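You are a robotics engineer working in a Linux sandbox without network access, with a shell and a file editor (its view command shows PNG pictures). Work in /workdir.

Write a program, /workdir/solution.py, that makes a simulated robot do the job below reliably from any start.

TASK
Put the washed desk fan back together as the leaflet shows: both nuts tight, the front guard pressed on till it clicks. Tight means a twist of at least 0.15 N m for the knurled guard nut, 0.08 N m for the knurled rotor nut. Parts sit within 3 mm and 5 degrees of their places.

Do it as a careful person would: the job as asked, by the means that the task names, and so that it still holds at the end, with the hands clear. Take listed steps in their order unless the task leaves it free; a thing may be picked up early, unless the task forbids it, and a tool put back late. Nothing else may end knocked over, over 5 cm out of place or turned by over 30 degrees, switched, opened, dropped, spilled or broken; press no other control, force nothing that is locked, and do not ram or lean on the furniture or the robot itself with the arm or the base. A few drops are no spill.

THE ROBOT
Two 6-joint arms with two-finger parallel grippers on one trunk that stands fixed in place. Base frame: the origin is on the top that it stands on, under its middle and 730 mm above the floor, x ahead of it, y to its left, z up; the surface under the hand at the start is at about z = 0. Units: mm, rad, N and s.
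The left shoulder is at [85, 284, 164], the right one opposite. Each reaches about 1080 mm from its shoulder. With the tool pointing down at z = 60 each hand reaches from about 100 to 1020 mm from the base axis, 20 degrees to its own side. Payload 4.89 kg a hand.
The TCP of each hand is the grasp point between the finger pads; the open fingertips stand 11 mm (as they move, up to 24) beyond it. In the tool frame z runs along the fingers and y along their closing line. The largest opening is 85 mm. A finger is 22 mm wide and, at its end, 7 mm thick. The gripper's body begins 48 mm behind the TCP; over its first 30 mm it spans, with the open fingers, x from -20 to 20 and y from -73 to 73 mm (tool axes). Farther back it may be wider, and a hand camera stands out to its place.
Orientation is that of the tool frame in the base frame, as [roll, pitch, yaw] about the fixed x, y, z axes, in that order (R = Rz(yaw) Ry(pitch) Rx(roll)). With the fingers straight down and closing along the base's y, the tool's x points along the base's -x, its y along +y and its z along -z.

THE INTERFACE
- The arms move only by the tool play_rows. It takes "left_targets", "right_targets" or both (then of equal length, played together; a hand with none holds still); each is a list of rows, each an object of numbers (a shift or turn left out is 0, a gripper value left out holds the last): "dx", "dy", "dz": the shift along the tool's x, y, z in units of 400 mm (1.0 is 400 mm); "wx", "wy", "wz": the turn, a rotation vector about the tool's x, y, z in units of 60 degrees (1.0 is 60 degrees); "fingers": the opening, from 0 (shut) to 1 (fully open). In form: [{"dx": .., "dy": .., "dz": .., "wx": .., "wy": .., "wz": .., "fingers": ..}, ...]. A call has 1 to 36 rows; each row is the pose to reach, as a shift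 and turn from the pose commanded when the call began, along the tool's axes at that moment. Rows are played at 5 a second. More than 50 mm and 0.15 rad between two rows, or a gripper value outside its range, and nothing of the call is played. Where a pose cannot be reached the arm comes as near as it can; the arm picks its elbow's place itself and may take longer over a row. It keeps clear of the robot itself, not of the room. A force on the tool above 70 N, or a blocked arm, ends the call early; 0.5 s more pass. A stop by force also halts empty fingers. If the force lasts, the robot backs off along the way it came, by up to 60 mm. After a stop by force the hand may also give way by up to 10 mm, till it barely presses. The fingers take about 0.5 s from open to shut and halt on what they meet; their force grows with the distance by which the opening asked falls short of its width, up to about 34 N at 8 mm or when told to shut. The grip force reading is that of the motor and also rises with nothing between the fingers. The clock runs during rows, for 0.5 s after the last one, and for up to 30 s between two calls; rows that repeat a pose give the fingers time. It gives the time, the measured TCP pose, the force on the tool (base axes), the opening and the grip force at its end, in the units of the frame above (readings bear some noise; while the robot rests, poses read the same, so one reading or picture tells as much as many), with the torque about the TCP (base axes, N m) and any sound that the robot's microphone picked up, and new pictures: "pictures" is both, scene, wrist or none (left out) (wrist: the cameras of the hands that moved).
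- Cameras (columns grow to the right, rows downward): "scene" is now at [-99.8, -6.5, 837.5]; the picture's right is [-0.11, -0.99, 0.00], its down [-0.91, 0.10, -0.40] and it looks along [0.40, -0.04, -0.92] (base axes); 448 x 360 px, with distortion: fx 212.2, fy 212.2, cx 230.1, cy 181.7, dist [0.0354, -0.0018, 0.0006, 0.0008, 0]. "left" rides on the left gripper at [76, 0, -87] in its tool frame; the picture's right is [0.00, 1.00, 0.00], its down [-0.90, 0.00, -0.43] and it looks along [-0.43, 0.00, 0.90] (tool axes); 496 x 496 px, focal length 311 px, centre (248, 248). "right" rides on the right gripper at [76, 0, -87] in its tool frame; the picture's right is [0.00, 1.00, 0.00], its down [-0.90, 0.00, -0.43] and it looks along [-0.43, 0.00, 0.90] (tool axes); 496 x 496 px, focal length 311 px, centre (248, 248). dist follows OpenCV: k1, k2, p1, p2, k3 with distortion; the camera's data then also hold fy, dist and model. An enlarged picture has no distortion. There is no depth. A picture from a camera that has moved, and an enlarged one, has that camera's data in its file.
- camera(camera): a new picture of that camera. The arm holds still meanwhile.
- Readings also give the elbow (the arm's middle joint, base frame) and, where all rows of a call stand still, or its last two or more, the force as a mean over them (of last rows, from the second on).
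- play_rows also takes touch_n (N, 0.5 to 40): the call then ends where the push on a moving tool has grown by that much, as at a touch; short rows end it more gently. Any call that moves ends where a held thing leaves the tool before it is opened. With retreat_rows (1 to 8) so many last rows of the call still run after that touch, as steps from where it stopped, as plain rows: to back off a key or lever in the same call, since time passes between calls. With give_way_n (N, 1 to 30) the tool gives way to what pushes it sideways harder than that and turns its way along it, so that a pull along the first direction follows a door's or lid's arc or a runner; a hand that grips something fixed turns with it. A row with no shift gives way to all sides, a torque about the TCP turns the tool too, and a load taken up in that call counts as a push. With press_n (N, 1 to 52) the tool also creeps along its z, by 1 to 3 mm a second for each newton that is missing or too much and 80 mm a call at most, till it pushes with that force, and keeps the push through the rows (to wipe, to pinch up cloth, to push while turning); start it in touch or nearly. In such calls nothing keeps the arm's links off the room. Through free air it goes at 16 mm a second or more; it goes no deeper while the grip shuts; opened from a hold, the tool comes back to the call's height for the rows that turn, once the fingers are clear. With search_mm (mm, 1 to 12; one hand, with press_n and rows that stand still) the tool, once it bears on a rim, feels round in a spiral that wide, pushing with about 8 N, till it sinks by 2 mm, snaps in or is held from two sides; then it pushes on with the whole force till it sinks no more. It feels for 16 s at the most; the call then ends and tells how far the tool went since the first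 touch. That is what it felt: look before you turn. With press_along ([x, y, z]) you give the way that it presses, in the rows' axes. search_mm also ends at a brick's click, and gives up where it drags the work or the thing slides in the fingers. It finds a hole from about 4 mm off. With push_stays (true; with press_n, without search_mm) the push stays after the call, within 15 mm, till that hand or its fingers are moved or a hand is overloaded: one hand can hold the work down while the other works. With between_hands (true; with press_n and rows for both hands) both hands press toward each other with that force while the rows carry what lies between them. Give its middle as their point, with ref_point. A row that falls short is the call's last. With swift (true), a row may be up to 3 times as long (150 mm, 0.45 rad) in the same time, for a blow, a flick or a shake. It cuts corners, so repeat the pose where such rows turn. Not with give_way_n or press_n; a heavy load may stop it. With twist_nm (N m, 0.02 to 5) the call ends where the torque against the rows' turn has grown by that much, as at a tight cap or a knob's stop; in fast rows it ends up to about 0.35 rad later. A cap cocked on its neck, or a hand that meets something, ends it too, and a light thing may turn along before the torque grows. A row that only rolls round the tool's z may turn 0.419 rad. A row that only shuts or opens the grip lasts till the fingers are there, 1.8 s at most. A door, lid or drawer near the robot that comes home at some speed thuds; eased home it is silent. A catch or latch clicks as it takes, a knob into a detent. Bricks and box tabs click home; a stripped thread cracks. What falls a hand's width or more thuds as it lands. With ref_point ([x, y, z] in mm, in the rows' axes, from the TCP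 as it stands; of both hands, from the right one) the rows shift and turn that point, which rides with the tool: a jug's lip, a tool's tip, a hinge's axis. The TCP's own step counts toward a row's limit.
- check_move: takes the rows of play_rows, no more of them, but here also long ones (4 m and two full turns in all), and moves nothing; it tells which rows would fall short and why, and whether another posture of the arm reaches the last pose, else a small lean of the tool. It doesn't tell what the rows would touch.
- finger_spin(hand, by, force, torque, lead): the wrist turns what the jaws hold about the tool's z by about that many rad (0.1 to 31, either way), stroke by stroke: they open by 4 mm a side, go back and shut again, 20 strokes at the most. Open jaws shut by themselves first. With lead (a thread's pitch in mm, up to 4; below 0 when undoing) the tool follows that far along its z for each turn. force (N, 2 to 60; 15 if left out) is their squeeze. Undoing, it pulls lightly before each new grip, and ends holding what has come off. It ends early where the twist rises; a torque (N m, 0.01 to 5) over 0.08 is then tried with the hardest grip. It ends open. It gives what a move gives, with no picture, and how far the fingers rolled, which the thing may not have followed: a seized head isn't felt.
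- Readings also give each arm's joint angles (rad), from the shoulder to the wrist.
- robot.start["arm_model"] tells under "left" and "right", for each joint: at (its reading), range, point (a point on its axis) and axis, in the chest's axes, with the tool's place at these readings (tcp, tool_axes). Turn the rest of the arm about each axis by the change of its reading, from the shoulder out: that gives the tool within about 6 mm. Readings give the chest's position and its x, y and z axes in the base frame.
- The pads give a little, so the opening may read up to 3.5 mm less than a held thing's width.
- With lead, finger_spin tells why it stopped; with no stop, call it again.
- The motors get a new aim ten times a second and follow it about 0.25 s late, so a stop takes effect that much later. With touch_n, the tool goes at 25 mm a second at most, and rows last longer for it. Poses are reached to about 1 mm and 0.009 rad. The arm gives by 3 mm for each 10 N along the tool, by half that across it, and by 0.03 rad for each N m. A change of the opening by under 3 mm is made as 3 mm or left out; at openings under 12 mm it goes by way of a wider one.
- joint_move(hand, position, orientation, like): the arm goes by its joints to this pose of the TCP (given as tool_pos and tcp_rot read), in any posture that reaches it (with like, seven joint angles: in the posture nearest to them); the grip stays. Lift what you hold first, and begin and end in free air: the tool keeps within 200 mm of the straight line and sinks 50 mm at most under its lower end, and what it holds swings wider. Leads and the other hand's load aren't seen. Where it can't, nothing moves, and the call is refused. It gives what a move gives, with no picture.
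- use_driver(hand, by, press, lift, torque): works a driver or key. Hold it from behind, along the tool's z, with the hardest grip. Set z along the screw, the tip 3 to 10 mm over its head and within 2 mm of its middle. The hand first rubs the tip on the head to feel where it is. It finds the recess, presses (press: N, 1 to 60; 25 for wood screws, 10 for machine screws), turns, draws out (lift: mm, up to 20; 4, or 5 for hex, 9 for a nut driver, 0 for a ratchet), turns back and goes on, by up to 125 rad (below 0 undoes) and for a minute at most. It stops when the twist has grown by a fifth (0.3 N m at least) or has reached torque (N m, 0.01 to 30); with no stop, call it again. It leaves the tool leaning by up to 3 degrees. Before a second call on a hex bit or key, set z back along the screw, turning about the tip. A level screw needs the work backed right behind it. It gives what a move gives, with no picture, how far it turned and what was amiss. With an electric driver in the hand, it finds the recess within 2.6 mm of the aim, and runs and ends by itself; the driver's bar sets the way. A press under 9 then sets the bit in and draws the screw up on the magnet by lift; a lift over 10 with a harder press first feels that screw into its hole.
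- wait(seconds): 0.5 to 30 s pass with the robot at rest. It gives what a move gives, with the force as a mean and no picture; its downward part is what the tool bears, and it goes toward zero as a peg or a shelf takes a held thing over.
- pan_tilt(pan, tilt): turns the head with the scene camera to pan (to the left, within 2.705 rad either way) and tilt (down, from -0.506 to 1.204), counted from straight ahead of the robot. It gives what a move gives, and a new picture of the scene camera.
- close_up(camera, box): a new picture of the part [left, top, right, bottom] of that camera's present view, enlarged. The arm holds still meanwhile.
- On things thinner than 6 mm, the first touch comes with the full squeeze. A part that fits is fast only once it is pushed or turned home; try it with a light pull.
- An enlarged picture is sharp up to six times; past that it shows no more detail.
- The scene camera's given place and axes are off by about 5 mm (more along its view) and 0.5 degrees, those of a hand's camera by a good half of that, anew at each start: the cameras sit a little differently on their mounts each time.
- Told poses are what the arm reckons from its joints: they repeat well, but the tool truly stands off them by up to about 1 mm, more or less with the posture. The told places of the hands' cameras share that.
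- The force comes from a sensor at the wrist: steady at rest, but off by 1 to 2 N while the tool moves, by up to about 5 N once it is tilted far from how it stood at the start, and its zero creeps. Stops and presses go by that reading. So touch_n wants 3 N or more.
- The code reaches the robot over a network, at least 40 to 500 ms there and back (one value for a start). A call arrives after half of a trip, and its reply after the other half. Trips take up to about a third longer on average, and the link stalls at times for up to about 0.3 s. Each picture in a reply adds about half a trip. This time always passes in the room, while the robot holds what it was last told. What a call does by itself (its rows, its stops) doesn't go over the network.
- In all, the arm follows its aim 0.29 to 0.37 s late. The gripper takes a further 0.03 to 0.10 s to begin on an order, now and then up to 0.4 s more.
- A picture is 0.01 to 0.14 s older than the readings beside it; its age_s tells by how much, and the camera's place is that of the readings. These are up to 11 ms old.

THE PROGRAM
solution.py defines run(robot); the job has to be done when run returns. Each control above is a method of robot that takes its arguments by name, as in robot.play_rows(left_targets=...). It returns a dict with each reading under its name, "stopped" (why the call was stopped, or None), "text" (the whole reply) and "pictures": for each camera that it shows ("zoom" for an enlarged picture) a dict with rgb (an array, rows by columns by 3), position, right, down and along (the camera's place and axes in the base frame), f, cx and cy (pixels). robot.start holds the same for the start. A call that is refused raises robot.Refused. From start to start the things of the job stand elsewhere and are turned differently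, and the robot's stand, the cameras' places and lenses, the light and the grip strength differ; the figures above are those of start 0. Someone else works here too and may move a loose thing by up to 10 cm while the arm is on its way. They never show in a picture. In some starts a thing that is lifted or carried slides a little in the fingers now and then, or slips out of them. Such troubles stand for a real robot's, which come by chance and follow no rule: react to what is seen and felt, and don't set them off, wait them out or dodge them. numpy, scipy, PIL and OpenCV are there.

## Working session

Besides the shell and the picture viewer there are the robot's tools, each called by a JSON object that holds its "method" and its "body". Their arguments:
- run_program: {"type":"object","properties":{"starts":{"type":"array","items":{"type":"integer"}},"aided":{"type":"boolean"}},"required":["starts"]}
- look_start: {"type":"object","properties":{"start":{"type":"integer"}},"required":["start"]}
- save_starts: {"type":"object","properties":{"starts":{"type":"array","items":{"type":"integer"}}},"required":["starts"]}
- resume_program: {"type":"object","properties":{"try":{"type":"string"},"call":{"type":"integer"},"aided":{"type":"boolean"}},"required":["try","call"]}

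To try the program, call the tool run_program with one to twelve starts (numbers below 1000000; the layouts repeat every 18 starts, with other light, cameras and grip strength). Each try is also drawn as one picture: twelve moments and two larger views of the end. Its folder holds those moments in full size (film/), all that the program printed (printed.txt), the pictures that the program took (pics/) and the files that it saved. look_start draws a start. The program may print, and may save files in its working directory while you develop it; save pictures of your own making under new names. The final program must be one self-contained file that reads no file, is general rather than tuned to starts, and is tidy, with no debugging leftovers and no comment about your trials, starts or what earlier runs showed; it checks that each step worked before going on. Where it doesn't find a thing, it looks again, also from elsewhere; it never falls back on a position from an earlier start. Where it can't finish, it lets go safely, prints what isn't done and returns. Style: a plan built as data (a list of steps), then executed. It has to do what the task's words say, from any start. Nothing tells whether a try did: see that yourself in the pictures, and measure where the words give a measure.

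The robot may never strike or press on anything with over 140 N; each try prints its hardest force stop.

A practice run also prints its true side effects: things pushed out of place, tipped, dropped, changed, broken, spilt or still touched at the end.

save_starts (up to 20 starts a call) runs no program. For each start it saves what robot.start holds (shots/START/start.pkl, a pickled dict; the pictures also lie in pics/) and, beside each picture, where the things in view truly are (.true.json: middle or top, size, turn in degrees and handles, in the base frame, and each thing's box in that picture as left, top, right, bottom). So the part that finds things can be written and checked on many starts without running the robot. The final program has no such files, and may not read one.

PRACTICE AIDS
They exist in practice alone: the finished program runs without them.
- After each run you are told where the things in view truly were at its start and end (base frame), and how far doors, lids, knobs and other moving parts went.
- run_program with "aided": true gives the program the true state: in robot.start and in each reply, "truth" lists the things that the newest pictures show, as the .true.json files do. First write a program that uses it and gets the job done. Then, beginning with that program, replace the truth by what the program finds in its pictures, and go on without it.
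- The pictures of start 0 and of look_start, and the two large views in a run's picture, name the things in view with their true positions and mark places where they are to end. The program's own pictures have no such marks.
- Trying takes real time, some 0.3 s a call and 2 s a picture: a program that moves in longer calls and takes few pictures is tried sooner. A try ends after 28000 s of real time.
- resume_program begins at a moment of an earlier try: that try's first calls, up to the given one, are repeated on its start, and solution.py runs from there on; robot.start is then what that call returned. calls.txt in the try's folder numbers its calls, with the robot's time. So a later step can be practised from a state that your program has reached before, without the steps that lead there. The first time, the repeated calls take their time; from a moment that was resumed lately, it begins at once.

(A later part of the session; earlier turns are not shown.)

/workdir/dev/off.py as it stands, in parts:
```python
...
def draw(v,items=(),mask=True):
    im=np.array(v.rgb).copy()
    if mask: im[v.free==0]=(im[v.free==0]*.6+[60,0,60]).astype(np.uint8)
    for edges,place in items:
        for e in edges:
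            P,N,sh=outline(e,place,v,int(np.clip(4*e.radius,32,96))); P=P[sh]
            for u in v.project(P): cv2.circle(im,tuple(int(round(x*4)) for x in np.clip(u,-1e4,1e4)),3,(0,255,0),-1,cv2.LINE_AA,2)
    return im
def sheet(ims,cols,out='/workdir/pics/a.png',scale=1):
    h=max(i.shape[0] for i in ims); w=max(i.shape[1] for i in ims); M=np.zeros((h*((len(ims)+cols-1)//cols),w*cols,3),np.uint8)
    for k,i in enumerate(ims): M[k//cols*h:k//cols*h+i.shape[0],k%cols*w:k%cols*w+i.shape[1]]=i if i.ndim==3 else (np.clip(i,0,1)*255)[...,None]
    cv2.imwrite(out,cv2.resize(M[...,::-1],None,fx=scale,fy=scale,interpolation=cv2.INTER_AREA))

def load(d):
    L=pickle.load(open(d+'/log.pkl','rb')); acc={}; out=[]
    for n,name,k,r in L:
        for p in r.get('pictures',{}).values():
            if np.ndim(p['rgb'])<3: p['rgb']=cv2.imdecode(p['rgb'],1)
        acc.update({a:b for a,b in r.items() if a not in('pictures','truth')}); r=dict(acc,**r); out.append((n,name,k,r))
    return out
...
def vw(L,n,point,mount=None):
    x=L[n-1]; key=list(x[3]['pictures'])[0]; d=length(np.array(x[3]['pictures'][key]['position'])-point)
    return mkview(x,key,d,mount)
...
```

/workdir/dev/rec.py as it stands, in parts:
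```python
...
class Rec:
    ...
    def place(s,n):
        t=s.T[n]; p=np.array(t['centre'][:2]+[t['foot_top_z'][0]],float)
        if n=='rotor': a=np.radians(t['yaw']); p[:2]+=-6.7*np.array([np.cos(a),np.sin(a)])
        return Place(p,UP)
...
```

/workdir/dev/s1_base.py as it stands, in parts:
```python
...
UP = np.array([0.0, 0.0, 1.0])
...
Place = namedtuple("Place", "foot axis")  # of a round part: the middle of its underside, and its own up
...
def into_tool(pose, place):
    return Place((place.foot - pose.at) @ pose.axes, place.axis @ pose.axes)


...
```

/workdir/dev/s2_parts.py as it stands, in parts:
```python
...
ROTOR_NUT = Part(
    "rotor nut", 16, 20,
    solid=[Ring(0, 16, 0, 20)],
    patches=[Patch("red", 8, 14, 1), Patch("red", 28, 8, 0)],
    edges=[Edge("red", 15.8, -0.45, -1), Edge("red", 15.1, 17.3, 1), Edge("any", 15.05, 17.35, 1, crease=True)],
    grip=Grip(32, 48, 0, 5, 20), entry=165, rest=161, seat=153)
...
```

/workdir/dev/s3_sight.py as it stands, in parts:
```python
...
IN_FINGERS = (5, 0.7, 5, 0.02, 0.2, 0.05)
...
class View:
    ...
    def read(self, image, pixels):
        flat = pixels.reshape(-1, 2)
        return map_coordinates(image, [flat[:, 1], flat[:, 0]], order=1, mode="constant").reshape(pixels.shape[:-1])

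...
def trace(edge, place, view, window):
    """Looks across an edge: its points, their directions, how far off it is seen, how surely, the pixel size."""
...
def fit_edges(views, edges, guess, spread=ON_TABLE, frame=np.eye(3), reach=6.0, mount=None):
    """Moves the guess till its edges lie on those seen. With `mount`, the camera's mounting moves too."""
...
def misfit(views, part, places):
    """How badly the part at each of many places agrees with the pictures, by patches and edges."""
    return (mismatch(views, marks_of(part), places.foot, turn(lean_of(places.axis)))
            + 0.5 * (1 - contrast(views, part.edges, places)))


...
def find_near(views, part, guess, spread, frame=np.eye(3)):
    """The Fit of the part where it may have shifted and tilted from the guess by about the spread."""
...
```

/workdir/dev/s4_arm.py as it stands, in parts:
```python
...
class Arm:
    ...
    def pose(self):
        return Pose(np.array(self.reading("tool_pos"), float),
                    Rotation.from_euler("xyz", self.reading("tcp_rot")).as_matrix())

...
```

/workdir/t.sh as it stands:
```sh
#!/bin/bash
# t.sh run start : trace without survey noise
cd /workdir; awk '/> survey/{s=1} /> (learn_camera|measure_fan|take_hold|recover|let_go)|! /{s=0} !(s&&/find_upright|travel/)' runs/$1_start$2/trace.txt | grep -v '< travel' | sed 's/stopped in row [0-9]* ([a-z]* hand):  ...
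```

```bash
cd /workdir && for s in 44 45 50 54; do echo "=== $s"; ./t.sh 028 $s 200 | awk '/> attempt rotor nut/{p=1} p' | head -48; done
```

```text
=== 44
[250 t501] > attempt rotor nut
[250 t501]  > survey rotor nut
[254 t506]  > measure_fan left rotor nut
[263 t520]   < find_near stand [289.9 114.4   0. ] 0.0deg s0.84 T[290. 115.   0.] tilt 0 yaw -66.0 
[263 t520]  > take_hold left rotor nut
[268 t528]   < find_near rotor nut [329.9 425.3   0. ] 0.0deg s0.93 T[330. 425.   0.] tilt 0 yaw -122.0 
[270 t530]   < find_near rotor nut [330.1 425.3   0. ] 0.0deg s0.93 T[330. 425.   0.] tilt 0 yaw -122.0 
[276 t537]   < find_near rotor nut [329.7 424.7  35.1] 0.2deg s0.89 T[330. 425.  35.] tilt 0 yaw -122.0 
[276 t537]  < measure_load in hand [ 1.2  0.6 27.8] [ 0.1 -0.1] open 31.2 
[276 t537]  > put_on left rotor nut
[276 t537]   > carry left [289.9 114.4 161. ] 187
[279 t543]    < find_near rotor nut [289.5 114.4 186.7] 0.3deg s0.86 T[290. 114. 186.] tilt 0 yaw 178.0 
[279 t543]   < measure_load in hand [ 2.1  0.2 27.7] [-0.2 -0.2] open 31.2 
[282 t546]    < find_near rotor nut [289.5 114.2 171. ] 0.5deg s0.91 T[291. 114. 170.] tilt 1 yaw 178.0 
[282 t546]   < measure_load in hand [ 1.9  0.1 27.2] [-0.5 -0.3] open 31.2 
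[286 t551]   stop TOUCH [291.1 114.3 191.8] [-1.0, 0.0, 0.8] yaw 165.0
[287 t551]    < find_near rotor nut [289.3 114.7 164.6] 0.0deg s0.93 T[290. 114. 163.] tilt 1 yaw 178.0 
[287 t551]   < measure_load in hand [ 2.1  0.  27.2] [-0.6 -0.3] open 31.2 
[289 t552]    < find_near rotor nut [289.  114.4 173. ] 0.1deg s0.91 T[290. 114. 172.] tilt 1 yaw 178.0 
[289 t552]   < measure_load in hand [ 2.2 -0.3 27.4] [-0.5 -0.3] open 31.2 
[293 t557]   stop TOUCH [291.8 114.4 192.2] [-0.7, -0.2, 1.1] yaw 165.1
[294 t557]    < find_near rotor nut [289.3 114.8 165.1] 0.7deg s0.92 T[291. 114. 163.] tilt 0 yaw 178.0 
[294 t557]   < measure_load in hand [ 2.5 -0.1 27.1] [-0.6 -0.1] open 31.2 
[296 t559]    < find_near rotor nut [286.8 115.7 181.9] 29.7deg s0.94 T[291. 114. 172.] tilt 1 yaw 178.0 
[296 t559]   < measure_load in hand [ 5.1  0.2 18.2] [27.9 -0.3] open 31.2 
[299 t562]    < find_near rotor nut [290.8 115.  171.6] 0.4deg s0.98 T[294. 114. 152.] tilt 29 yaw -180.0 
[299 t562]   < measure_load in hand [ 4.8  0.1 18.6] [28.4 -0.4] open 31.2 
[303 t567]   stop TOUCH [303.9 111.5 183.7] [0.8, 1.0, 1.4] yaw 165.0
[304 t567]    < find_near rotor nut [291.2 115.  170.8] 1.4deg s0.98 T[294. 114. 151.] tilt 28 yaw -179.0 
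[304 t567]   < measure_load in hand [ 5.1  0.2 17.7] [29.5 -0.2] open 30.7 
[306 t568]    < find_near rotor nut [292.1 115.4 173.1] 3.4deg s0.98 T[295. 114. 154.] tilt 28 yaw -179.0 
[306 t568]   < measure_load in hand [ 4.7  0.1 17.5] [31.2 -0.3] open 30.7 
[310 t573]   stop TOUCH [303.1 111.6 181.5] [1.6, 1.1, 0.9] yaw 165.1
[311 t573]    < find_near rotor nut [291.1 115.1 169.3] 0.8deg s0.97 T[293. 114. 151.] tilt 23 yaw -179.0 
[311 t573]   < measure_load in hand [ 3.9  0.3 17. ] [31.7  0. ] open 30.7 
[313 t575]    < find_near rotor nut [291.4 114.9 173.5] 0.9deg s0.98 T[293. 114. 156.] tilt 23 yaw -179.0 
[313 t575]   < measure_load in hand [ 3.9  0.3 17. ] [32.  -0.2] open 30.7 
[317 t579]   stop TOUCH [302.2 111.2 181.7] [1.9, 4.0, 0.9] yaw 165.4
[318 t579]    < find_near rotor nut [290.3 114.7 169.6] 1.2deg s0.95 T[292. 114. 152.] tilt 24 yaw -179.0 
[318 t579]   < measure_load in hand [ 3.5  0.2 17. ] [32.5 -0.4] open 30.7 
[320 t581]    < find_near rotor nut [290.1 114.4 172.9] 0.7deg s0.97 T[292. 114. 155.] tilt 24 yaw -179.0 
[320 t581]   < measure_load in hand [ 4.1  0.4 17. ] [31.9 -0.2] open 30.7 
[324 t586]   stop TOUCH [302.3 110.4 181.8] [-1.4, 4.7, 2.4] yaw 165.0
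[325 t586]    < find_near rotor nut [290.5 113.6 169.7] 1.7deg s0.98 T[292. 113. 152.] tilt 24 yaw -179.0 
[325 t586]   < measure_load in hand [ 3.4  0.2 16.8] [33.2 -0.4] open 30.7 
[326 t587]  ! put_on the rotor nut does not go on
[326 t587] ! attempt the rotor nut does not go on
[326 t587] > let_go 
=== 45
[285 t586] > attempt rotor nut
[285 t586]  > survey rotor nut
[289 t593]  > measure_fan left rotor nut
[298 t610]   < find_near stand [351.1   8.3  -0. ] 0.0deg s0.82 T[351.   8.   0.] tilt 0 yaw -105.0 
[298 t610]  > take_hold left rotor nut
[302 t618]   < find_near rotor nut [382.4 394.2  -0. ] 0.0deg s0.03 T[443. 344.   0.] tilt 0 yaw 131.0 
[303 t618]   < find_upright rotor nut [443.  344.4  -0. ] 0.0deg s0.96 T[443. 344.   0.] tilt 0 yaw 131.0 
[306 t622]   < find_near rotor nut [442.8 344.9   0. ] 0.0deg s0.93 T[443. 344.   0.] tilt 0 yaw 131.0 
[308 t626]   < find_near rotor nut [442.8 344.6   0. ] 0.0deg s0.90 T[443. 344.   0.] tilt 0 yaw 131.0 
[311 t630]   < find_near rotor nut [443.  344.5  35.2] 0.2deg s0.90 T[443. 344.  35.] tilt 0 yaw 131.0 
[311 t630]  < measure_load in hand [-0.   0.2 28.2] [-0.2  0.2] open 31.9 
[311 t630]  > put_on left rotor nut
[311 t630]   > carry left [351.1   8.3 161. ] 187
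[314 t636]    < find_near rotor nut [350.3   9.  188.6] 0.4deg s0.91 T[351.   9. 188.] tilt 0 yaw 86.0 
[314 t636]   < measure_load in hand [ 1.   0.6 27.5] [-0.5  0.3] open 31.9 
[317 t640]    < find_near rotor nut [350.9   8.3 171.5] 0.4deg s0.93 T[352.   8. 170.] tilt 1 yaw 86.0 
[317 t640]   < measure_load in hand [ 1.5  0.4 27. ] [-1.   0.4] open 31.9 
[321 t647]   stop TOUCH [351.5   7.4 191.8] [0.7, -0.1, 0.8] yaw 179.7
[322 t647]    < find_near rotor nut [350.4   8.  164.7] 0.2deg s0.93 T[352.   8. 163.] tilt 1 yaw 86.0 
[322 t647]   < measure_load in hand [ 1.6  0.4 27.1] [-1.   0.3] open 31.9 
[324 t650]    < find_near rotor nut [347.8   8.3 182.8] 29.0deg s0.97 T[352.   8. 172.] tilt 1 yaw 86.0 
[324 t650]   < measure_load in hand [ 5.   0.2 17.6] [26.8  0.5] open 31.9 
[326 t654]   stop TOUCH [363.8   7.5 186.1] [1.1, -0.3, 2.0] yaw 179.9
[327 t654]    < find_near rotor nut [352.1   8.2 172.5] 1.3deg s0.97 T[355.   8. 153.] tilt 28 yaw 86.0 
[327 t654]   < measure_load in hand [ 4.   0.5 17.5] [27.8  1. ] open 31.9 
[331 t661]   stop TOUCH [363.1   7.2 184.3] [4.4, -1.2, 2.1] yaw -179.8
[332 t661]    < find_near rotor nut [352.3   8.1 170.9] 3.3deg s0.95 T[354.   8. 153.] tilt 24 yaw 86.0 
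[332 t661]   < measure_load in hand [ 3.1  0.7 17. ] [30.2  1.3] open 31.9 
[334 t663]    < find_near rotor nut [352.    8.7 172.5] 6.1deg s0.95 T[353.   8. 154.] tilt 24 yaw 86.0 
[334 t663]   < measure_load in hand [ 2.7  0.5 16.4] [32.8  1.1] open 31.9 
[338 t670]   stop TOUCH [363.7   7.8 181.6] [1.4, -1.4, 1.8] yaw -179.5
[339 t670]    < find_near rotor nut [352.7   8.5 167.6] 1.4deg s0.90 T[353.   8. 153.] tilt 20 yaw 84.0 
[339 t670]   < measure_load in hand [ 0.8  0.5 17.8] [32.1  0.9] open 31.6 
[341 t672]    < find_near rotor nut [353.1   8.3 172.6] 0.8deg s0.90 T[353.   8. 158.] tilt 20 yaw 84.0 
[341 t672]   < measure_load in hand [ 0.7  0.5 18.3] [33.   1.6] open 31.6 
[345 t678]   stop TOUCH [360.9   8.2 183.5] [5.5, -0.8, -0.1] yaw -178.9
[346 t678]    < find_near rotor nut [350.9   8.7 168.6] 3.4deg s0.96 T[350.   9. 155.] tilt 19 yaw 84.0 
[346 t678]   < measure_load in hand [-0.3  0.  18. ] [35.4  1.7] open 31.6 
[348 t680]    < find_near rotor nut [349.6   8.8 172.9] 1.1deg s0.97 T[349.   9. 159.] tilt 19 yaw 84.0 
[348 t680]   < measure_load in hand [-0.7  0.1 18.5] [34.  2.] open 31.6 
[352 t687]   stop TOUCH [361.1   7.1 183.6] [5.4, 0.1, -0.3] yaw -178.7
[353 t687]    < find_near rotor nut [350.3   7.8 168.8] 0.3deg s0.95 T[350.   8. 155.] tilt 20 yaw 84.0 
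[353 t687]   < measure_load in hand [ 0.   0.2 18.3] [33.7  2. ] open 31.6 
[355 t689]    < find_near rotor nut [349.4   7.8 173.1] 0.9deg s0.91 T[349.   8. 159.] tilt 20 yaw 84.0 
[355 t689]   < measure_load in hand [-0.3  0.2 18.3] [34.5  2.1] open 31.6 
[359 t695]   stop TOUCH [363.2   7.1 182.5] [4.8, 3.3, 3.2] yaw -178.5
[360 t695]    < find_near rotor nut [352.    7.7 168.2] 1.5deg s0.96 T[352.   8. 154.] tilt 21 yaw 84.0 
[360 t695]   < measure_load in hand [ 0.4 -0.  18.2] [33.3  1.6] open 31.6 
=== 50
[262 t527] > attempt rotor nut
[262 t527]  > survey rotor nut
[266 t531]  > measure_fan left rotor nut
[275 t547]   < find_near stand [286.1 107.   -0. ] 0.0deg s0.75 T[286. 107.   0.] tilt 0 yaw -84.0 
[275 t547]  > take_hold left rotor nut
[280 t556]   < find_near rotor nut [328.  477.8   0. ] 0.0deg s0.93 T[329. 477.   0.] tilt 0 yaw -122.0 
[282 t559]   < find_near rotor nut [328.4 477.9   0. ] 0.0deg s0.93 T[329. 477.   0.] tilt 0 yaw -122.0 
[288 t566]   < find_near rotor nut [327.2 477.8  35.6] 0.2deg s0.89 T[328. 478.  35.] tilt 0 yaw -121.0 
[288 t566]  < measure_load in hand [ 1.1  0.3 27.6] [-0.2  0.6] open 31.2 
[288 t566]  > put_on left rotor nut
[288 t566]   > carry left [286.1 107.  161. ] 187
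[291 t572]    < find_near rotor nut [284.4 108.1 187.8] 0.6deg s0.92 T[285. 107. 187.] tilt 0 yaw 164.0 
[291 t572]   < measure_load in hand [ 2.1  0.5 27.7] [-0.6  0.8] open 31.2 
[294 t576]    < find_near rotor nut [285.4 107.2 171.4] 0.1deg s0.91 T[286. 106. 170.] tilt 1 yaw 164.0 
[294 t576]   < measure_load in hand [ 2.2  0.2 27.3] [-0.9  0.5] open 31.2 
[298 t582]   stop TOUCH [287.3 106.2 191.3] [-0.8, 0.0, 0.8] yaw 150.1
[299 t582]    < find_near rotor nut [285.5 107.6 164.1] 0.2deg s0.92 T[287. 106. 163.] tilt 1 yaw 164.0 
[299 t582]   < measure_load in hand [ 2.6  0.1 27.2] [-1.   0.5] open 30.8 
[301 t584]    < find_near rotor nut [285.8 107.2 173.3] 0.1deg s0.92 T[287. 106. 172.] tilt 1 yaw 164.0 
[301 t584]   < measure_load in hand [ 2.4 -0.1 27.4] [-0.8  0.5] open 30.8 
[305 t590]   stop TOUCH [288.1 106.  192.6] [-1.0, -0.1, 1.3] yaw 150.1
[306 t590]    < find_near rotor nut [286.7 107.2 165.6] 0.2deg s0.91 T[288. 106. 164.] tilt 1 yaw 164.0 
[306 t590]   < measure_load in hand [ 2.3  0.2 27. ] [-0.9  0.5] open 30.8 
[308 t592]    < find_near rotor nut [286.9 107.3 172.9] 0.4deg s0.92 T[288. 106. 172.] tilt 1 yaw 164.0 
[308 t592]   < measure_load in hand [ 2.3  0.4 27.6] [-0.9  0.8] open 30.8 
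[312 t597]   stop TOUCH [289.1 107.1 193.7] [-0.7, -0.5, 1.4] yaw 150.1
[313 t597]    < find_near rotor nut [288.  108.3 166.1] 0.5deg s0.92 T[289. 107. 165.] tilt 1 yaw 164.0 
[313 t597]   < measure_load in hand [ 2.2  0.2 27.6] [-0.9  0.6] open 30.8 
[315 t599]    < find_near rotor nut [287.8 108.3 173.1] 0.1deg s0.92 T[289. 107. 172.] tilt 1 yaw 164.0 
[315 t599]   < measure_load in hand [ 2.3  0.1 27.3] [-0.8  0.8] open 30.8 
[319 t605]   stop TOUCH [286.9 106.7 190.7] [-0.5, 0.4, -0.2] yaw 150.1
[320 t605]    < find_near rotor nut [285.  108.3 164.5] 0.9deg s0.91 T[286. 107. 163.] tilt 0 yaw 164.0 
[320 t605]   < measure_load in hand [ 2.8  0.1 26.2] [-1.6  0.8] open 30.8 
[322 t607]    < find_near rotor nut [285.2 108.1 173. ] 0.8deg s0.92 T[286. 107. 172.] tilt 0 yaw 164.0 
[322 t607]   < measure_load in hand [ 2.6 -0.1 27.4] [-1.6  0.7] open 30.8 
[326 t613]   stop TOUCH [286.6 104.8 193.1] [0.1, 0.3, 1.0] yaw 150.1
[327 t613]    < find_near rotor nut [285.5 106.  165.4] 0.2deg s0.91 T[286. 105. 164.] tilt 1 yaw 164.0 
[327 t613]   < measure_load in hand [ 2.4  0.2 27.7] [-1.5  0.7] open 30.8 
[329 t615]    < find_near rotor nut [285.4 106.2 173.4] 0.4deg s0.91 T[286. 105. 172.] tilt 1 yaw 164.0 
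[329 t615]   < measure_load in hand [ 2.4  0.3 27.5] [-1.5  0.6] open 30.8 
[333 t621]   stop TOUCH [287.8 104.  193.4] [0.1, 0.2, 1.1] yaw 150.1
[334 t621]    < find_near rotor nut [286.5 105.4 165.9] 0.5deg s0.91 T[287. 104. 165.] tilt 0 yaw 164.0 
[334 t621]   < measure_load in hand [ 2.4  0.2 27.4] [-1.5  0.7] open 30.8 
[335 t623]  ! put_on the rotor nut does not go on
[335 t623] ! attempt the rotor nut does not go on
[335 t623] > let_go 
[335 t623]  > put_down left
[335 t623]   > carry left [328.4 477.9   0. ] 35
=== 54
[258 t534] > attempt rotor nut
[258 t534]  > survey rotor nut
[262 t539]  > measure_fan left rotor nut
[271 t553]   < find_near stand [323.7  64.8  -0. ] 0.0deg s0.75 T[323.  64.   0.] tilt 0 yaw 120.0 
[271 t553]  > take_hold left rotor nut
[275 t561]   < find_near rotor nut [268.1 405.7  -0. ] 0.0deg s0.90 T[269. 405.   0.] tilt 0 yaw 94.0 
[278 t563]   < find_near rotor nut [268.2 405.6  -0. ] 0.0deg s0.93 T[269. 405.   0.] tilt 0 yaw 94.0 
[280 t566]   < find_near rotor nut [268.3 405.8  -0. ] 0.0deg s0.95 T[269. 405.   0.] tilt 0 yaw 94.0 
[283 t569]   < find_near rotor nut [275.  412.5  33.6] 0.2deg s0.92 T[276. 412.  33.] tilt 0 yaw 93.0 
[283 t569]  < measure_load in hand [-5.2  0.7 30.4] [16.9 -0.3] open 31.3 
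[283 t569]  > put_down left
[283 t569]   > carry left [340. 400.   0.] 35
[286 t571]    < find_near rotor nut [339.9 400.4  41.7] 14.6deg s0.91 T[341. 400.  34.] tilt 1 yaw 79.0 
[286 t571]   < measure_load in hand [-2.8  0.6 23.8] [29.8  0. ] open 31.3 
[287 t574]   stop TOUCH [348.4 404.5  32. ] [0.9, -0.5, 1.0] yaw -149.9
[288 t575]   stop TOUCH [348.3 404.5  31.7] [0.7, 0.2, 0.4] yaw -149.9
[288 t575]   > release left rotor nut [339.5 400.    0. ] 0.0deg
[290 t578]  > take_hold left rotor nut
[293 t580]   < find_near rotor nut [340.4 400.6  -0. ] 0.0deg s0.95 T[341. 400.   0.] tilt 0 yaw 78.0 
[295 t583]   < find_near rotor nut [340.5 400.7   0. ] 0.0deg s0.94 T[341. 400.   0.] tilt 0 yaw 78.0 
[301 t590]   < find_near rotor nut [340.3 400.5  35.9] 0.4deg s0.87 T[341. 400.  35.] tilt 0 yaw 78.0 
[301 t590]  < measure_load in hand [-1.2  0.5 27.5] [-0.5 -0.3] open 31.3 
[301 t590]  > put_on left rotor nut
[301 t590]   > carry left [323.7  64.8 161. ] 187
[304 t595]    < find_near rotor nut [322.2  65.5 186.7] 0.2deg s0.90 T[323.  65. 186.] tilt 0 yaw 18.0 
[304 t595]   < measure_load in hand [-0.2  0.2 27.2] [-0.7 -0.2] open 31.3 
[307 t598]    < find_near rotor nut [322.5  65.3 171.4] 0.2deg s0.89 T[323.  64. 170.] tilt 1 yaw 18.0 
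[307 t598]   < measure_load in hand [ 0.5  0.5 26.8] [-0.9 -0.1] open 31.3 
[311 t604]   stop TOUCH [323.9  64.5 192.3] [0.4, 0.0, 0.9] yaw 150.0
[312 t604]    < find_near rotor nut [324.   64.7 165.4] 0.7deg s0.91 T[325.  64. 165.] tilt 0 yaw 18.0 
[312 t604]   < measure_load in hand [ 0.2  0.4 26.9] [-1.1 -0.3] open 31.3 
[314 t605]    < find_near rotor nut [324.4  64.6 172.7] 0.5deg s0.90 T[325.  64. 172.] tilt 1 yaw 18.0 
[314 t605]   < measure_load in hand [ 0.2  0.1 27. ] [-1.  -0.4] open 31.3 
[318 t611]   stop TOUCH [322.8  65.1 191.6] [0.1, -0.1, 0.5] yaw 150.0
[319 t611]    < find_near rotor nut [323.1  65.2 164.8] 0.1deg s0.90 T[324.  64. 163.] tilt 1 yaw 18.0 
[319 t611]   < measure_load in hand [ 0.3  0.4 26.8] [-1.  -0.4] open 31.3 
[321 t612]    < find_near rotor nut [323.1  65.1 172.6] 0.2deg s0.89 T[324.  64. 172.] tilt 1 yaw 18.0 
[321 t612]   < measure_load in hand [ 0.2  0.3 27. ] [-0.9 -0.4] open 31.3 
[325 t618]   stop TOUCH [324.8  66.3 192.6] [1.2, -0.1, 0.6] yaw 150.0
[326 t618]    < find_near rotor nut [324.6  66.4 165.9] 0.4deg s0.90 T[326.  65. 165.] tilt 1 yaw 18.0 
[326 t618]   < measure_load in hand [ 0.5  0.3 26.7] [-1.  -0.4] open 31.3 
[328 t619]    < find_near rotor nut [324.9  66.3 172.9] 0.3deg s0.90 T[326.  65. 172.] tilt 1 yaw 17.0 
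[328 t619]   < measure_load in hand [ 0.3  0.3 26.9] [-0.9 -0.4] open 31.3 
[332 t625]   stop TOUCH [322.7  65.1 191.1] [0.6, -0.3, -0.1] yaw 150.0
[333 t625]    < find_near rotor nut [322.7  65.4 163.9] 0.5deg s0.90 T[324.  64. 163.] tilt 1 yaw 17.0 
[333 t625]   < measure_load in hand [ 0.5  0.6 27.2] [-1.1 -0.4] open 31.3 
[335 t626]    < find_near rotor nut [322.7  65.7 173.2] 0.3deg s0.90 T[324.  64. 172.] tilt 1 yaw 17.0 
[335 t626]   < measure_load in hand [ 0.3  0.5 26.9] [-0.9 -0.9] open 31.3 
```

```bash
cd /workdir && cat dev/off.py; for s in 47 51 52 55 54; do echo "=== $s"; ./t.sh 028 $s 200 | awk '/> attempt rotor nut/{p=1} /> attempt front/{p=0} p' | grep -A40 -B4 screw_down | grep -v measure_load | head -24; done
```

```text
import pickle,glob,time,sys,os
exec(''.join(open(f'/workdir/dev/{f}.py').read() for f in ('s1_base','s2_parts','s3_sight','s4_arm','s5_job')))
np.set_printoptions(precision=2,suppress=True,linewidth=200)
TN={'desk fan stand':'stand','white back guard':'back guard','knurled guard nut':'guard nut','fan rotor':'rotor','knurled rotor nut':'rotor nut','blue front guard':'front guard','leaflet':'leaflet'}
class Rb: pass
_r=Rb(); _r.start=pickle.load(open('/workdir/shots/0/start.pkl','rb'))
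LK=Link(_r); ROOM=Room(); ARMS={n:Arm(LK,ROOM,n) for n in('left','right')}; ARMS['left'].other=ARMS['right']; ARMS['right'].other=ARMS['left']
def mkview(entry,key,distance,mount=None):
    n,name,k,r=entry; LK.readings.update(r)
    cam=k.get('camera',key) if key=='zoom' else key
    balls=ARMS['left'].hulls()+ARMS['right'].hulls()+hulls_of(MAST)
    v=View(r['pictures'][key],balls,distance,*(() if cam=='scene' else (ARMS[cam].pose.axes,np.zeros(6) if mount is None else mount)))
    v.rgb=r['pictures'][key]['rgb']; v.cam=cam; v.n=n
    return v
def tplace(t):
    p=np.array(t['centre'][:2]+[t['foot_top_z'][0]],float)
    if t['name']=='fan rotor': a=np.radians(t['yaw']); p[:2]+=-6.7*np.array([np.cos(a),np.sin(a)])+0.*np.array([-np.sin(a),np.cos(a)])
    return Place(p,UP)
def draw(v,items=(),mask=True):
    im=np.array(v.rgb).copy()
    if mask: im[v.free==0]=(im[v.free==0]*.6+[60,0,60]).astype(np.uint8)
    for edges,place in items:
        for e in edges:
            P,N,sh=outline(e,place,v,int(np.clip(4*e.radius,32,96))); P=P[sh]
            for u in v.project(P): cv2.circle(im,tuple(int(round(x*4)) for x in np.clip(u,-1e4,1e4)),3,(0,255,0),-1,cv2.LINE_AA,2)
    return im
def sheet(ims,cols,out='/workdir/pics/a.png',scale=1):
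    h=max(i.shape[0] for i in ims); w=max(i.shape[1] for i in ims); M=np.zeros((h*((len(ims)+cols-1)//cols),w*cols,3),np.uint8)
    for k,i in enumerate(ims): M[k//cols*h:k//cols*h+i.shape[0],k%cols*w:k%cols*w+i.shape[1]]=i if i.ndim==3 else (np.clip(i,0,1)*255)[...,None]
    cv2.imwrite(out,cv2.resize(M[...,::-1],None,fx=scale,fy=scale,interpolation=cv2.INTER_AREA))

def load(d):
    L=pickle.load(open(d+'/log.pkl','rb')); acc={}; out=[]
    for n,name,k,r in L:
        for p in r.get('pictures',{}).values():
            if np.ndim(p['rgb'])<3: p['rgb']=cv2.imdecode(p['rgb'],1)
        acc.update({a:b for a,b in r.items() if a not in('pictures','truth')}); r=dict(acc,**r); out.append((n,name,k,r))
    return out
def truth(entry): return {TN[t['name']]:t for t in entry[3].get('truth',[]) if t['name'] in TN}

def vw(L,n,point,mount=None):
    x=L[n-1]; key=list(x[3]['pictures'])[0]; d=length(np.array(x[3]['pictures'][key]['position'])-point)
    return mkview(x,key,d,mount)
def pics(L,a,b): return [x[0] for x in L[a-1:b] if x[3].get('pictures')]
=== 47
[359 t634]   stop stopped in row 6 (right hand): the force on the tool changed by as muc [255.7  66.6 186.4] [0.0, 0.1, 0.0] yaw -105.1
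[360 t634]    < find_near rotor nut [255.   64.9 161.9] 0.9deg s0.96 T[255.  66. 161.] tilt 0 yaw -90.0 
[360 t634]  > screw_down right rotor nut
[363 t667]   spin 6.283 None [255.6  65.8 190.3] [ 179.5   -0.1 -126.7]
[365 t698]   spin 6.283 None [255.7  65.9 188.1] [ 179.5    0.2 -126.8]
[369 t732]   spin 6.283 None [255.5  66.4 187.8] [-179.5    0.5 -126.7]
[371 t762]   spin 6.283 None [255.   65.6 185.2] [-179.8   -0.2 -126.5]
[373 t793]   spin 6.283 None [255.2  65.7 185. ] [ 179.8    0.1 -126.8]
[375 t831]   spin 5.76 the twist at the wrist rose to the torque asked for [255.2  66.  183.4] [ 179.1   -0.1 -118.5]
[376 t832]   > tighten right rotor nut 0.08 12
[378 t839]    stop stopped in row 17 (right hand): the torque grew by the amount asked; t [254.9  65.8 184.5] [-0.4, 1.1, 0.4] yaw -141.1
[379 t841]    stop stopped in row 6 (right hand): the torque grew by the amount asked; th [254.9  65.9 184.4] [-0.3, 0.2, 0.8] yaw -141.7
[380 t842]   > release right rotor nut [254.9  65.9 153. ] 0.0deg
[382 t845]  > check right rotor nut
[390 t856]   < find_near rotor nut [254.8  65.5 153.4] 0.1deg s0.91 T[255.  66. 153.] tilt 0 yaw -90.0 
=== 51
[333 t605]   stop TOUCH [377.1  -3.1 189.3] [0.7, 0.4, 0.3] yaw 165.1
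[334 t605]    < find_near rotor nut [376.5  -3.7 161.7] 0.8deg s0.94 T[378.  -3. 161.] tilt 0 yaw -150.0 
[334 t605]  > screw_down left rotor nut
[337 t639]   spin 6.283 None [378.   -3.1 190.6] [-179.3    0.8  141.6]
[339 t669]   spin 6.283 None [377.   -3.  188.8] [179.3  -0.4 141.7]
[341 t700]   spin 6.283 None [377.4  -2.9 187.7] [-179.6   -0.2  141.6]
[343 t731]   spin 6.283 None [377.3  -2.8 187. ] [-179.4    0.   141.2]
[345 t761]   spin 6.283 None [376.8  -2.4 184.9] [179.6   0.5 141.8]
[348 t800]   spin 5.777 the twist at the wrist rose to the torque asked for [376.2  -2.4 183.6] [179.5   0.3 148.4]
[349 t802]   > tighten left rotor nut 0.08 12
[351 t808]    stop stopped in row 15 (left hand): the torque grew by the amount asked; th [376.4  -2.4 184.1] [1.1, 0.6, 0.5] yaw 130.2
[352 t810]    stop stopped in row 5 (left hand): the torque grew by the amount asked; the [376.5  -2.5 184. ] [0.8, 0.8, 0.7] yaw 130.4
[353 t811]   > release left rotor nut [376.5  -2.5 153. ] 0.0deg
[355 t814]  > check left rotor nut
[363 t825]   < find_near rotor nut [376.6  -3.2 153.4] 0.1deg s0.93 T[377.  -2. 153.] tilt 0 yaw -150.0 
=== 52
[262 t629]   stop TOUCH [320.8   3.7 188.3] [-0.5, 0.2, 0.7] yaw 165.1
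[263 t629]    < find_near rotor nut [319.2   4.5 161.7] 1.3deg s0.89 T[320.   4. 161.] tilt 0 yaw -143.0 
[263 t629]  > screw_down left rotor nut
[269 t667]   spin 6.283 None [320.2   4.1 189.2] [-179.5    0.6  138.3]
[271 t698]   spin 6.283 None [320.   4. 189.] [179.5  -0.3 138. ]
[276 t732]   spin 6.283 None [319.9   4.2 186.9] [179.8   0.7 137.6]
[278 t763]   spin 6.283 None [320.8   4.3 186.4] [179.5  -0.6 138.1]
[280 t794]   spin 6.283 None [320.2   3.8 184.7] [-179.8    0.6  137.6]
[282 t831]   spin 5.777 the twist at the wrist rose to the torque asked for [319.7   4.6 183.6] [-179.7   -0.4  154.9]
[283 t832]   > tighten left rotor nut 0.08 12
[285 t838]    stop stopped in row 11 (left hand): the torque grew by the amount asked; th [319.4   4.7 184.5] [-0.4, 0.0, 1.1] yaw 131.2
[286 t842]    stop stopped in row 9 (left hand): the torque grew by the amount asked; the [319.4   4.7 184.5] [-0.1, -1.3, 1.1] yaw 126.7
[287 t843]   > release left rotor nut [319.4   4.7 153. ] 0.0deg
[289 t846]  > check left rotor nut
[297 t860]   < find_near rotor nut [319.5   5.  153.1] 0.2deg s0.91 T[319.   4. 153.] tilt 0 yaw -142.0 
=== 55
[349 t660]   stop TOUCH [259.1 128.6 191.3] [0.3, 2.4, -0.4] yaw 150.0
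[350 t660]    < find_near rotor nut [256.9 130.8 161.7] 1.2deg s0.94 T[257. 130. 161.] tilt 0 yaw -94.0 
[350 t660]  > screw_down left rotor nut
[353 t692]   spin 6.283 None [257.  130.1 191.2] [-180.    -0.3  146.9]
[355 t723]   spin 6.283 None [257.3 130.  189.2] [179.8  -0.2 146.4]
[357 t754]   spin 6.283 None [257.3 129.9 187. ] [-179.8   -0.3  146.9]
[359 t784]   spin 6.283 None [257.6 129.7 185.5] [-179.3   -0.2  146.4]
[362 t816]   spin 6.283 None [256.9 129.9 184.3] [-179.7    0.4  146.9]
[365 t856]   spin 5.777 the twist at the wrist rose to the torque asked for [257.  129.7 183.1] [-179.8   -0.5  160.7]
[366 t857]   > tighten left rotor nut 0.08 12
[368 t864]    stop stopped in row 16 (left hand): the torque grew by the amount asked; th [257.2 129.5 184.2] [0.4, 0.3, -0.4] yaw 133.5
[369 t866]    stop stopped in row 6 (left hand): the torque grew by the amount asked; the [257.4 129.4 184.2] [0.4, 0.0, -0.3] yaw 132.6
[370 t868]   > release left rotor nut [257.4 129.3 153. ] 0.0deg
[372 t870]  > check left rotor nut
[380 t882]   < find_near rotor nut [257.  130.5 153.5] 0.1deg s0.94 T[257. 130. 153.] tilt 0 yaw -94.0 
=== 54
[421 t733]   stop TOUCH [324.9  63.8 189.2] [0.7, 3.6, 1.0] yaw 164.8
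[422 t733]    < find_near rotor nut [322.6  65.  161.7] 0.9deg s0.93 T[324.  64. 161.] tilt 0 yaw 18.0 
[422 t733]  > screw_down left rotor nut
[425 t766]   spin 6.283 None [323.9  64.2 190.4] [180.   -0.5 144.2]
[428 t798]   spin 6.283 None [323.   64.8 187.8] [-179.8    0.4  143.8]
[430 t828]   spin 6.283 None [323.8  64.1 188.6] [179.5   0.  144.2]
[433 t860]   spin 6.283 None [323.5  64.7 185.8] [-178.8    0.   143.6]
[436 t891]   spin 6.283 None [323.9  64.4 184.5] [-179.1    0.   144. ]
[441 t931]   spin 5.777 the twist at the wrist rose to the torque asked for [323.2  64.5 183.7] [179.9   0.1 165.3]
[442 t933]   > tighten left rotor nut 0.08 12
[444 t942]    stop stopped in row 22 (left hand): the torque grew by the amount asked; th [323.6  64.  183.2] [1.0, -1.3, 0.9] yaw 123.4
[445 t944]    stop stopped in row 6 (left hand): the torque grew by the amount asked; the [323.6  63.9 183. ] [0.9, -1.3, 0.6] yaw 122.5
[446 t946]   > release left rotor nut [323.6  63.9 153. ] 0.0deg
[448 t948]  > check left rotor nut
[456 t960]   < find_near rotor nut [323.   65.1 153.2] 0.1deg s0.94 T[323.  64. 153.] tilt 0 yaw 18.0 
```

```bash
cd /workdir && cat > dev/t30.py <<'E'
exec(open('/workdir/dev/off.py').read())
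import re
L=load('runs/028_start44')
tr=open('runs/028_start44/trace.txt').read()
m=[np.array([float(x) for x in s.split()]) for s in re.findall(r'mount \[([^\]]*)\]',tr)]
print(re.findall(r'> learn_camera (\w+)',tr),m)
names=re.findall(r'> learn_camera (\w+)',tr)
mount=dict(zip(names,[x*[1,1,1,1e-3,1e-3,1e-3] for x in m]))['left']
ims=[]
for n,foot,ax in [(276,[329.7,424.7,35.1],None),(279,[289.5,114.4,186.7],None),(282,[289.5,114.2,171],None),(287,[289.3,114.7,164.6],None),(296,[289.5,114.4,173],None)]:
    v=vw(L,n,np.array(foot),mount); pose=ARMS['left'].pose
    f=fit_edges([v],ROTOR_NUT.edges,Place(np.array(foot),UP),IN_FINGERS,pose.axes,4)
    g=find_near([v],ROTOR_NUT,Place(np.array(foot),UP),IN_FINGERS,pose.axes)
    print(n,into_tool(pose,f.place),f.support,into_tool(pose,g.place),g.support, misfit([v],ROTOR_NUT,Place(np.array([f.place.foot,g.place.foot]),np.array([f.place.axis,g.place.axis]))))
    ims.append(draw(v,[(ROTOR_NUT.edges,f.place)]))
ims.append(draw(v,[(ROTOR_NUT.edges,g.place)]))
sheet(ims,3)
E
python3 dev/t30.py
```

```text
['right', 'left'] [array([ 1.1, -3.2,  2. ,  6.7,  0.8,  4.3]), array([-0.8,  1.7,  4.6,  5.3,  1.3,  3.8])]
276 Place(foot=array([ 1.13,  0.54, 27.87]), axis=array([ 0., -0., -1.])) 0.8737286 Place(foot=array([ 1.13,  0.54, 27.87]), axis=array([ 0., -0., -1.])) 0.8737286 [0.11 0.11]
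279 Place(foot=array([ 2.18,  0.1 , 27.64]), axis=array([-0., -0., -1.])) 0.8528577 Place(foot=array([ 2.18,  0.1 , 27.64]), axis=array([-0., -0., -1.])) 0.8528577 [0.12 0.12]
282 Place(foot=array([ 2.06,  0.14, 27.14]), axis=array([-0.01, -0.01, -1.  ])) 0.9031189 Place(foot=array([ 5.2 ,  0.37, 18.3 ]), axis=array([ 0.48, -0.01, -0.88])) 0.9558735 [0.1  0.16]
287 Place(foot=array([ 2.26,  0.03, 27.12]), axis=array([-0.01, -0.01, -1.  ])) 0.9165067 Place(foot=array([ 2.26,  0.03, 27.12]), axis=array([-0.01, -0.01, -1.  ])) 0.9165067 [0.1 0.1]
296 Place(foot=array([ 2.14, -0.11, 27.05]), axis=array([-0.01, -0.  , -1.  ])) 0.9017217 Place(foot=array([ 2.14, -0.11, 27.05]), axis=array([-0.01, -0.  , -1.  ])) 0.9017217 [0.1 0.1]
```

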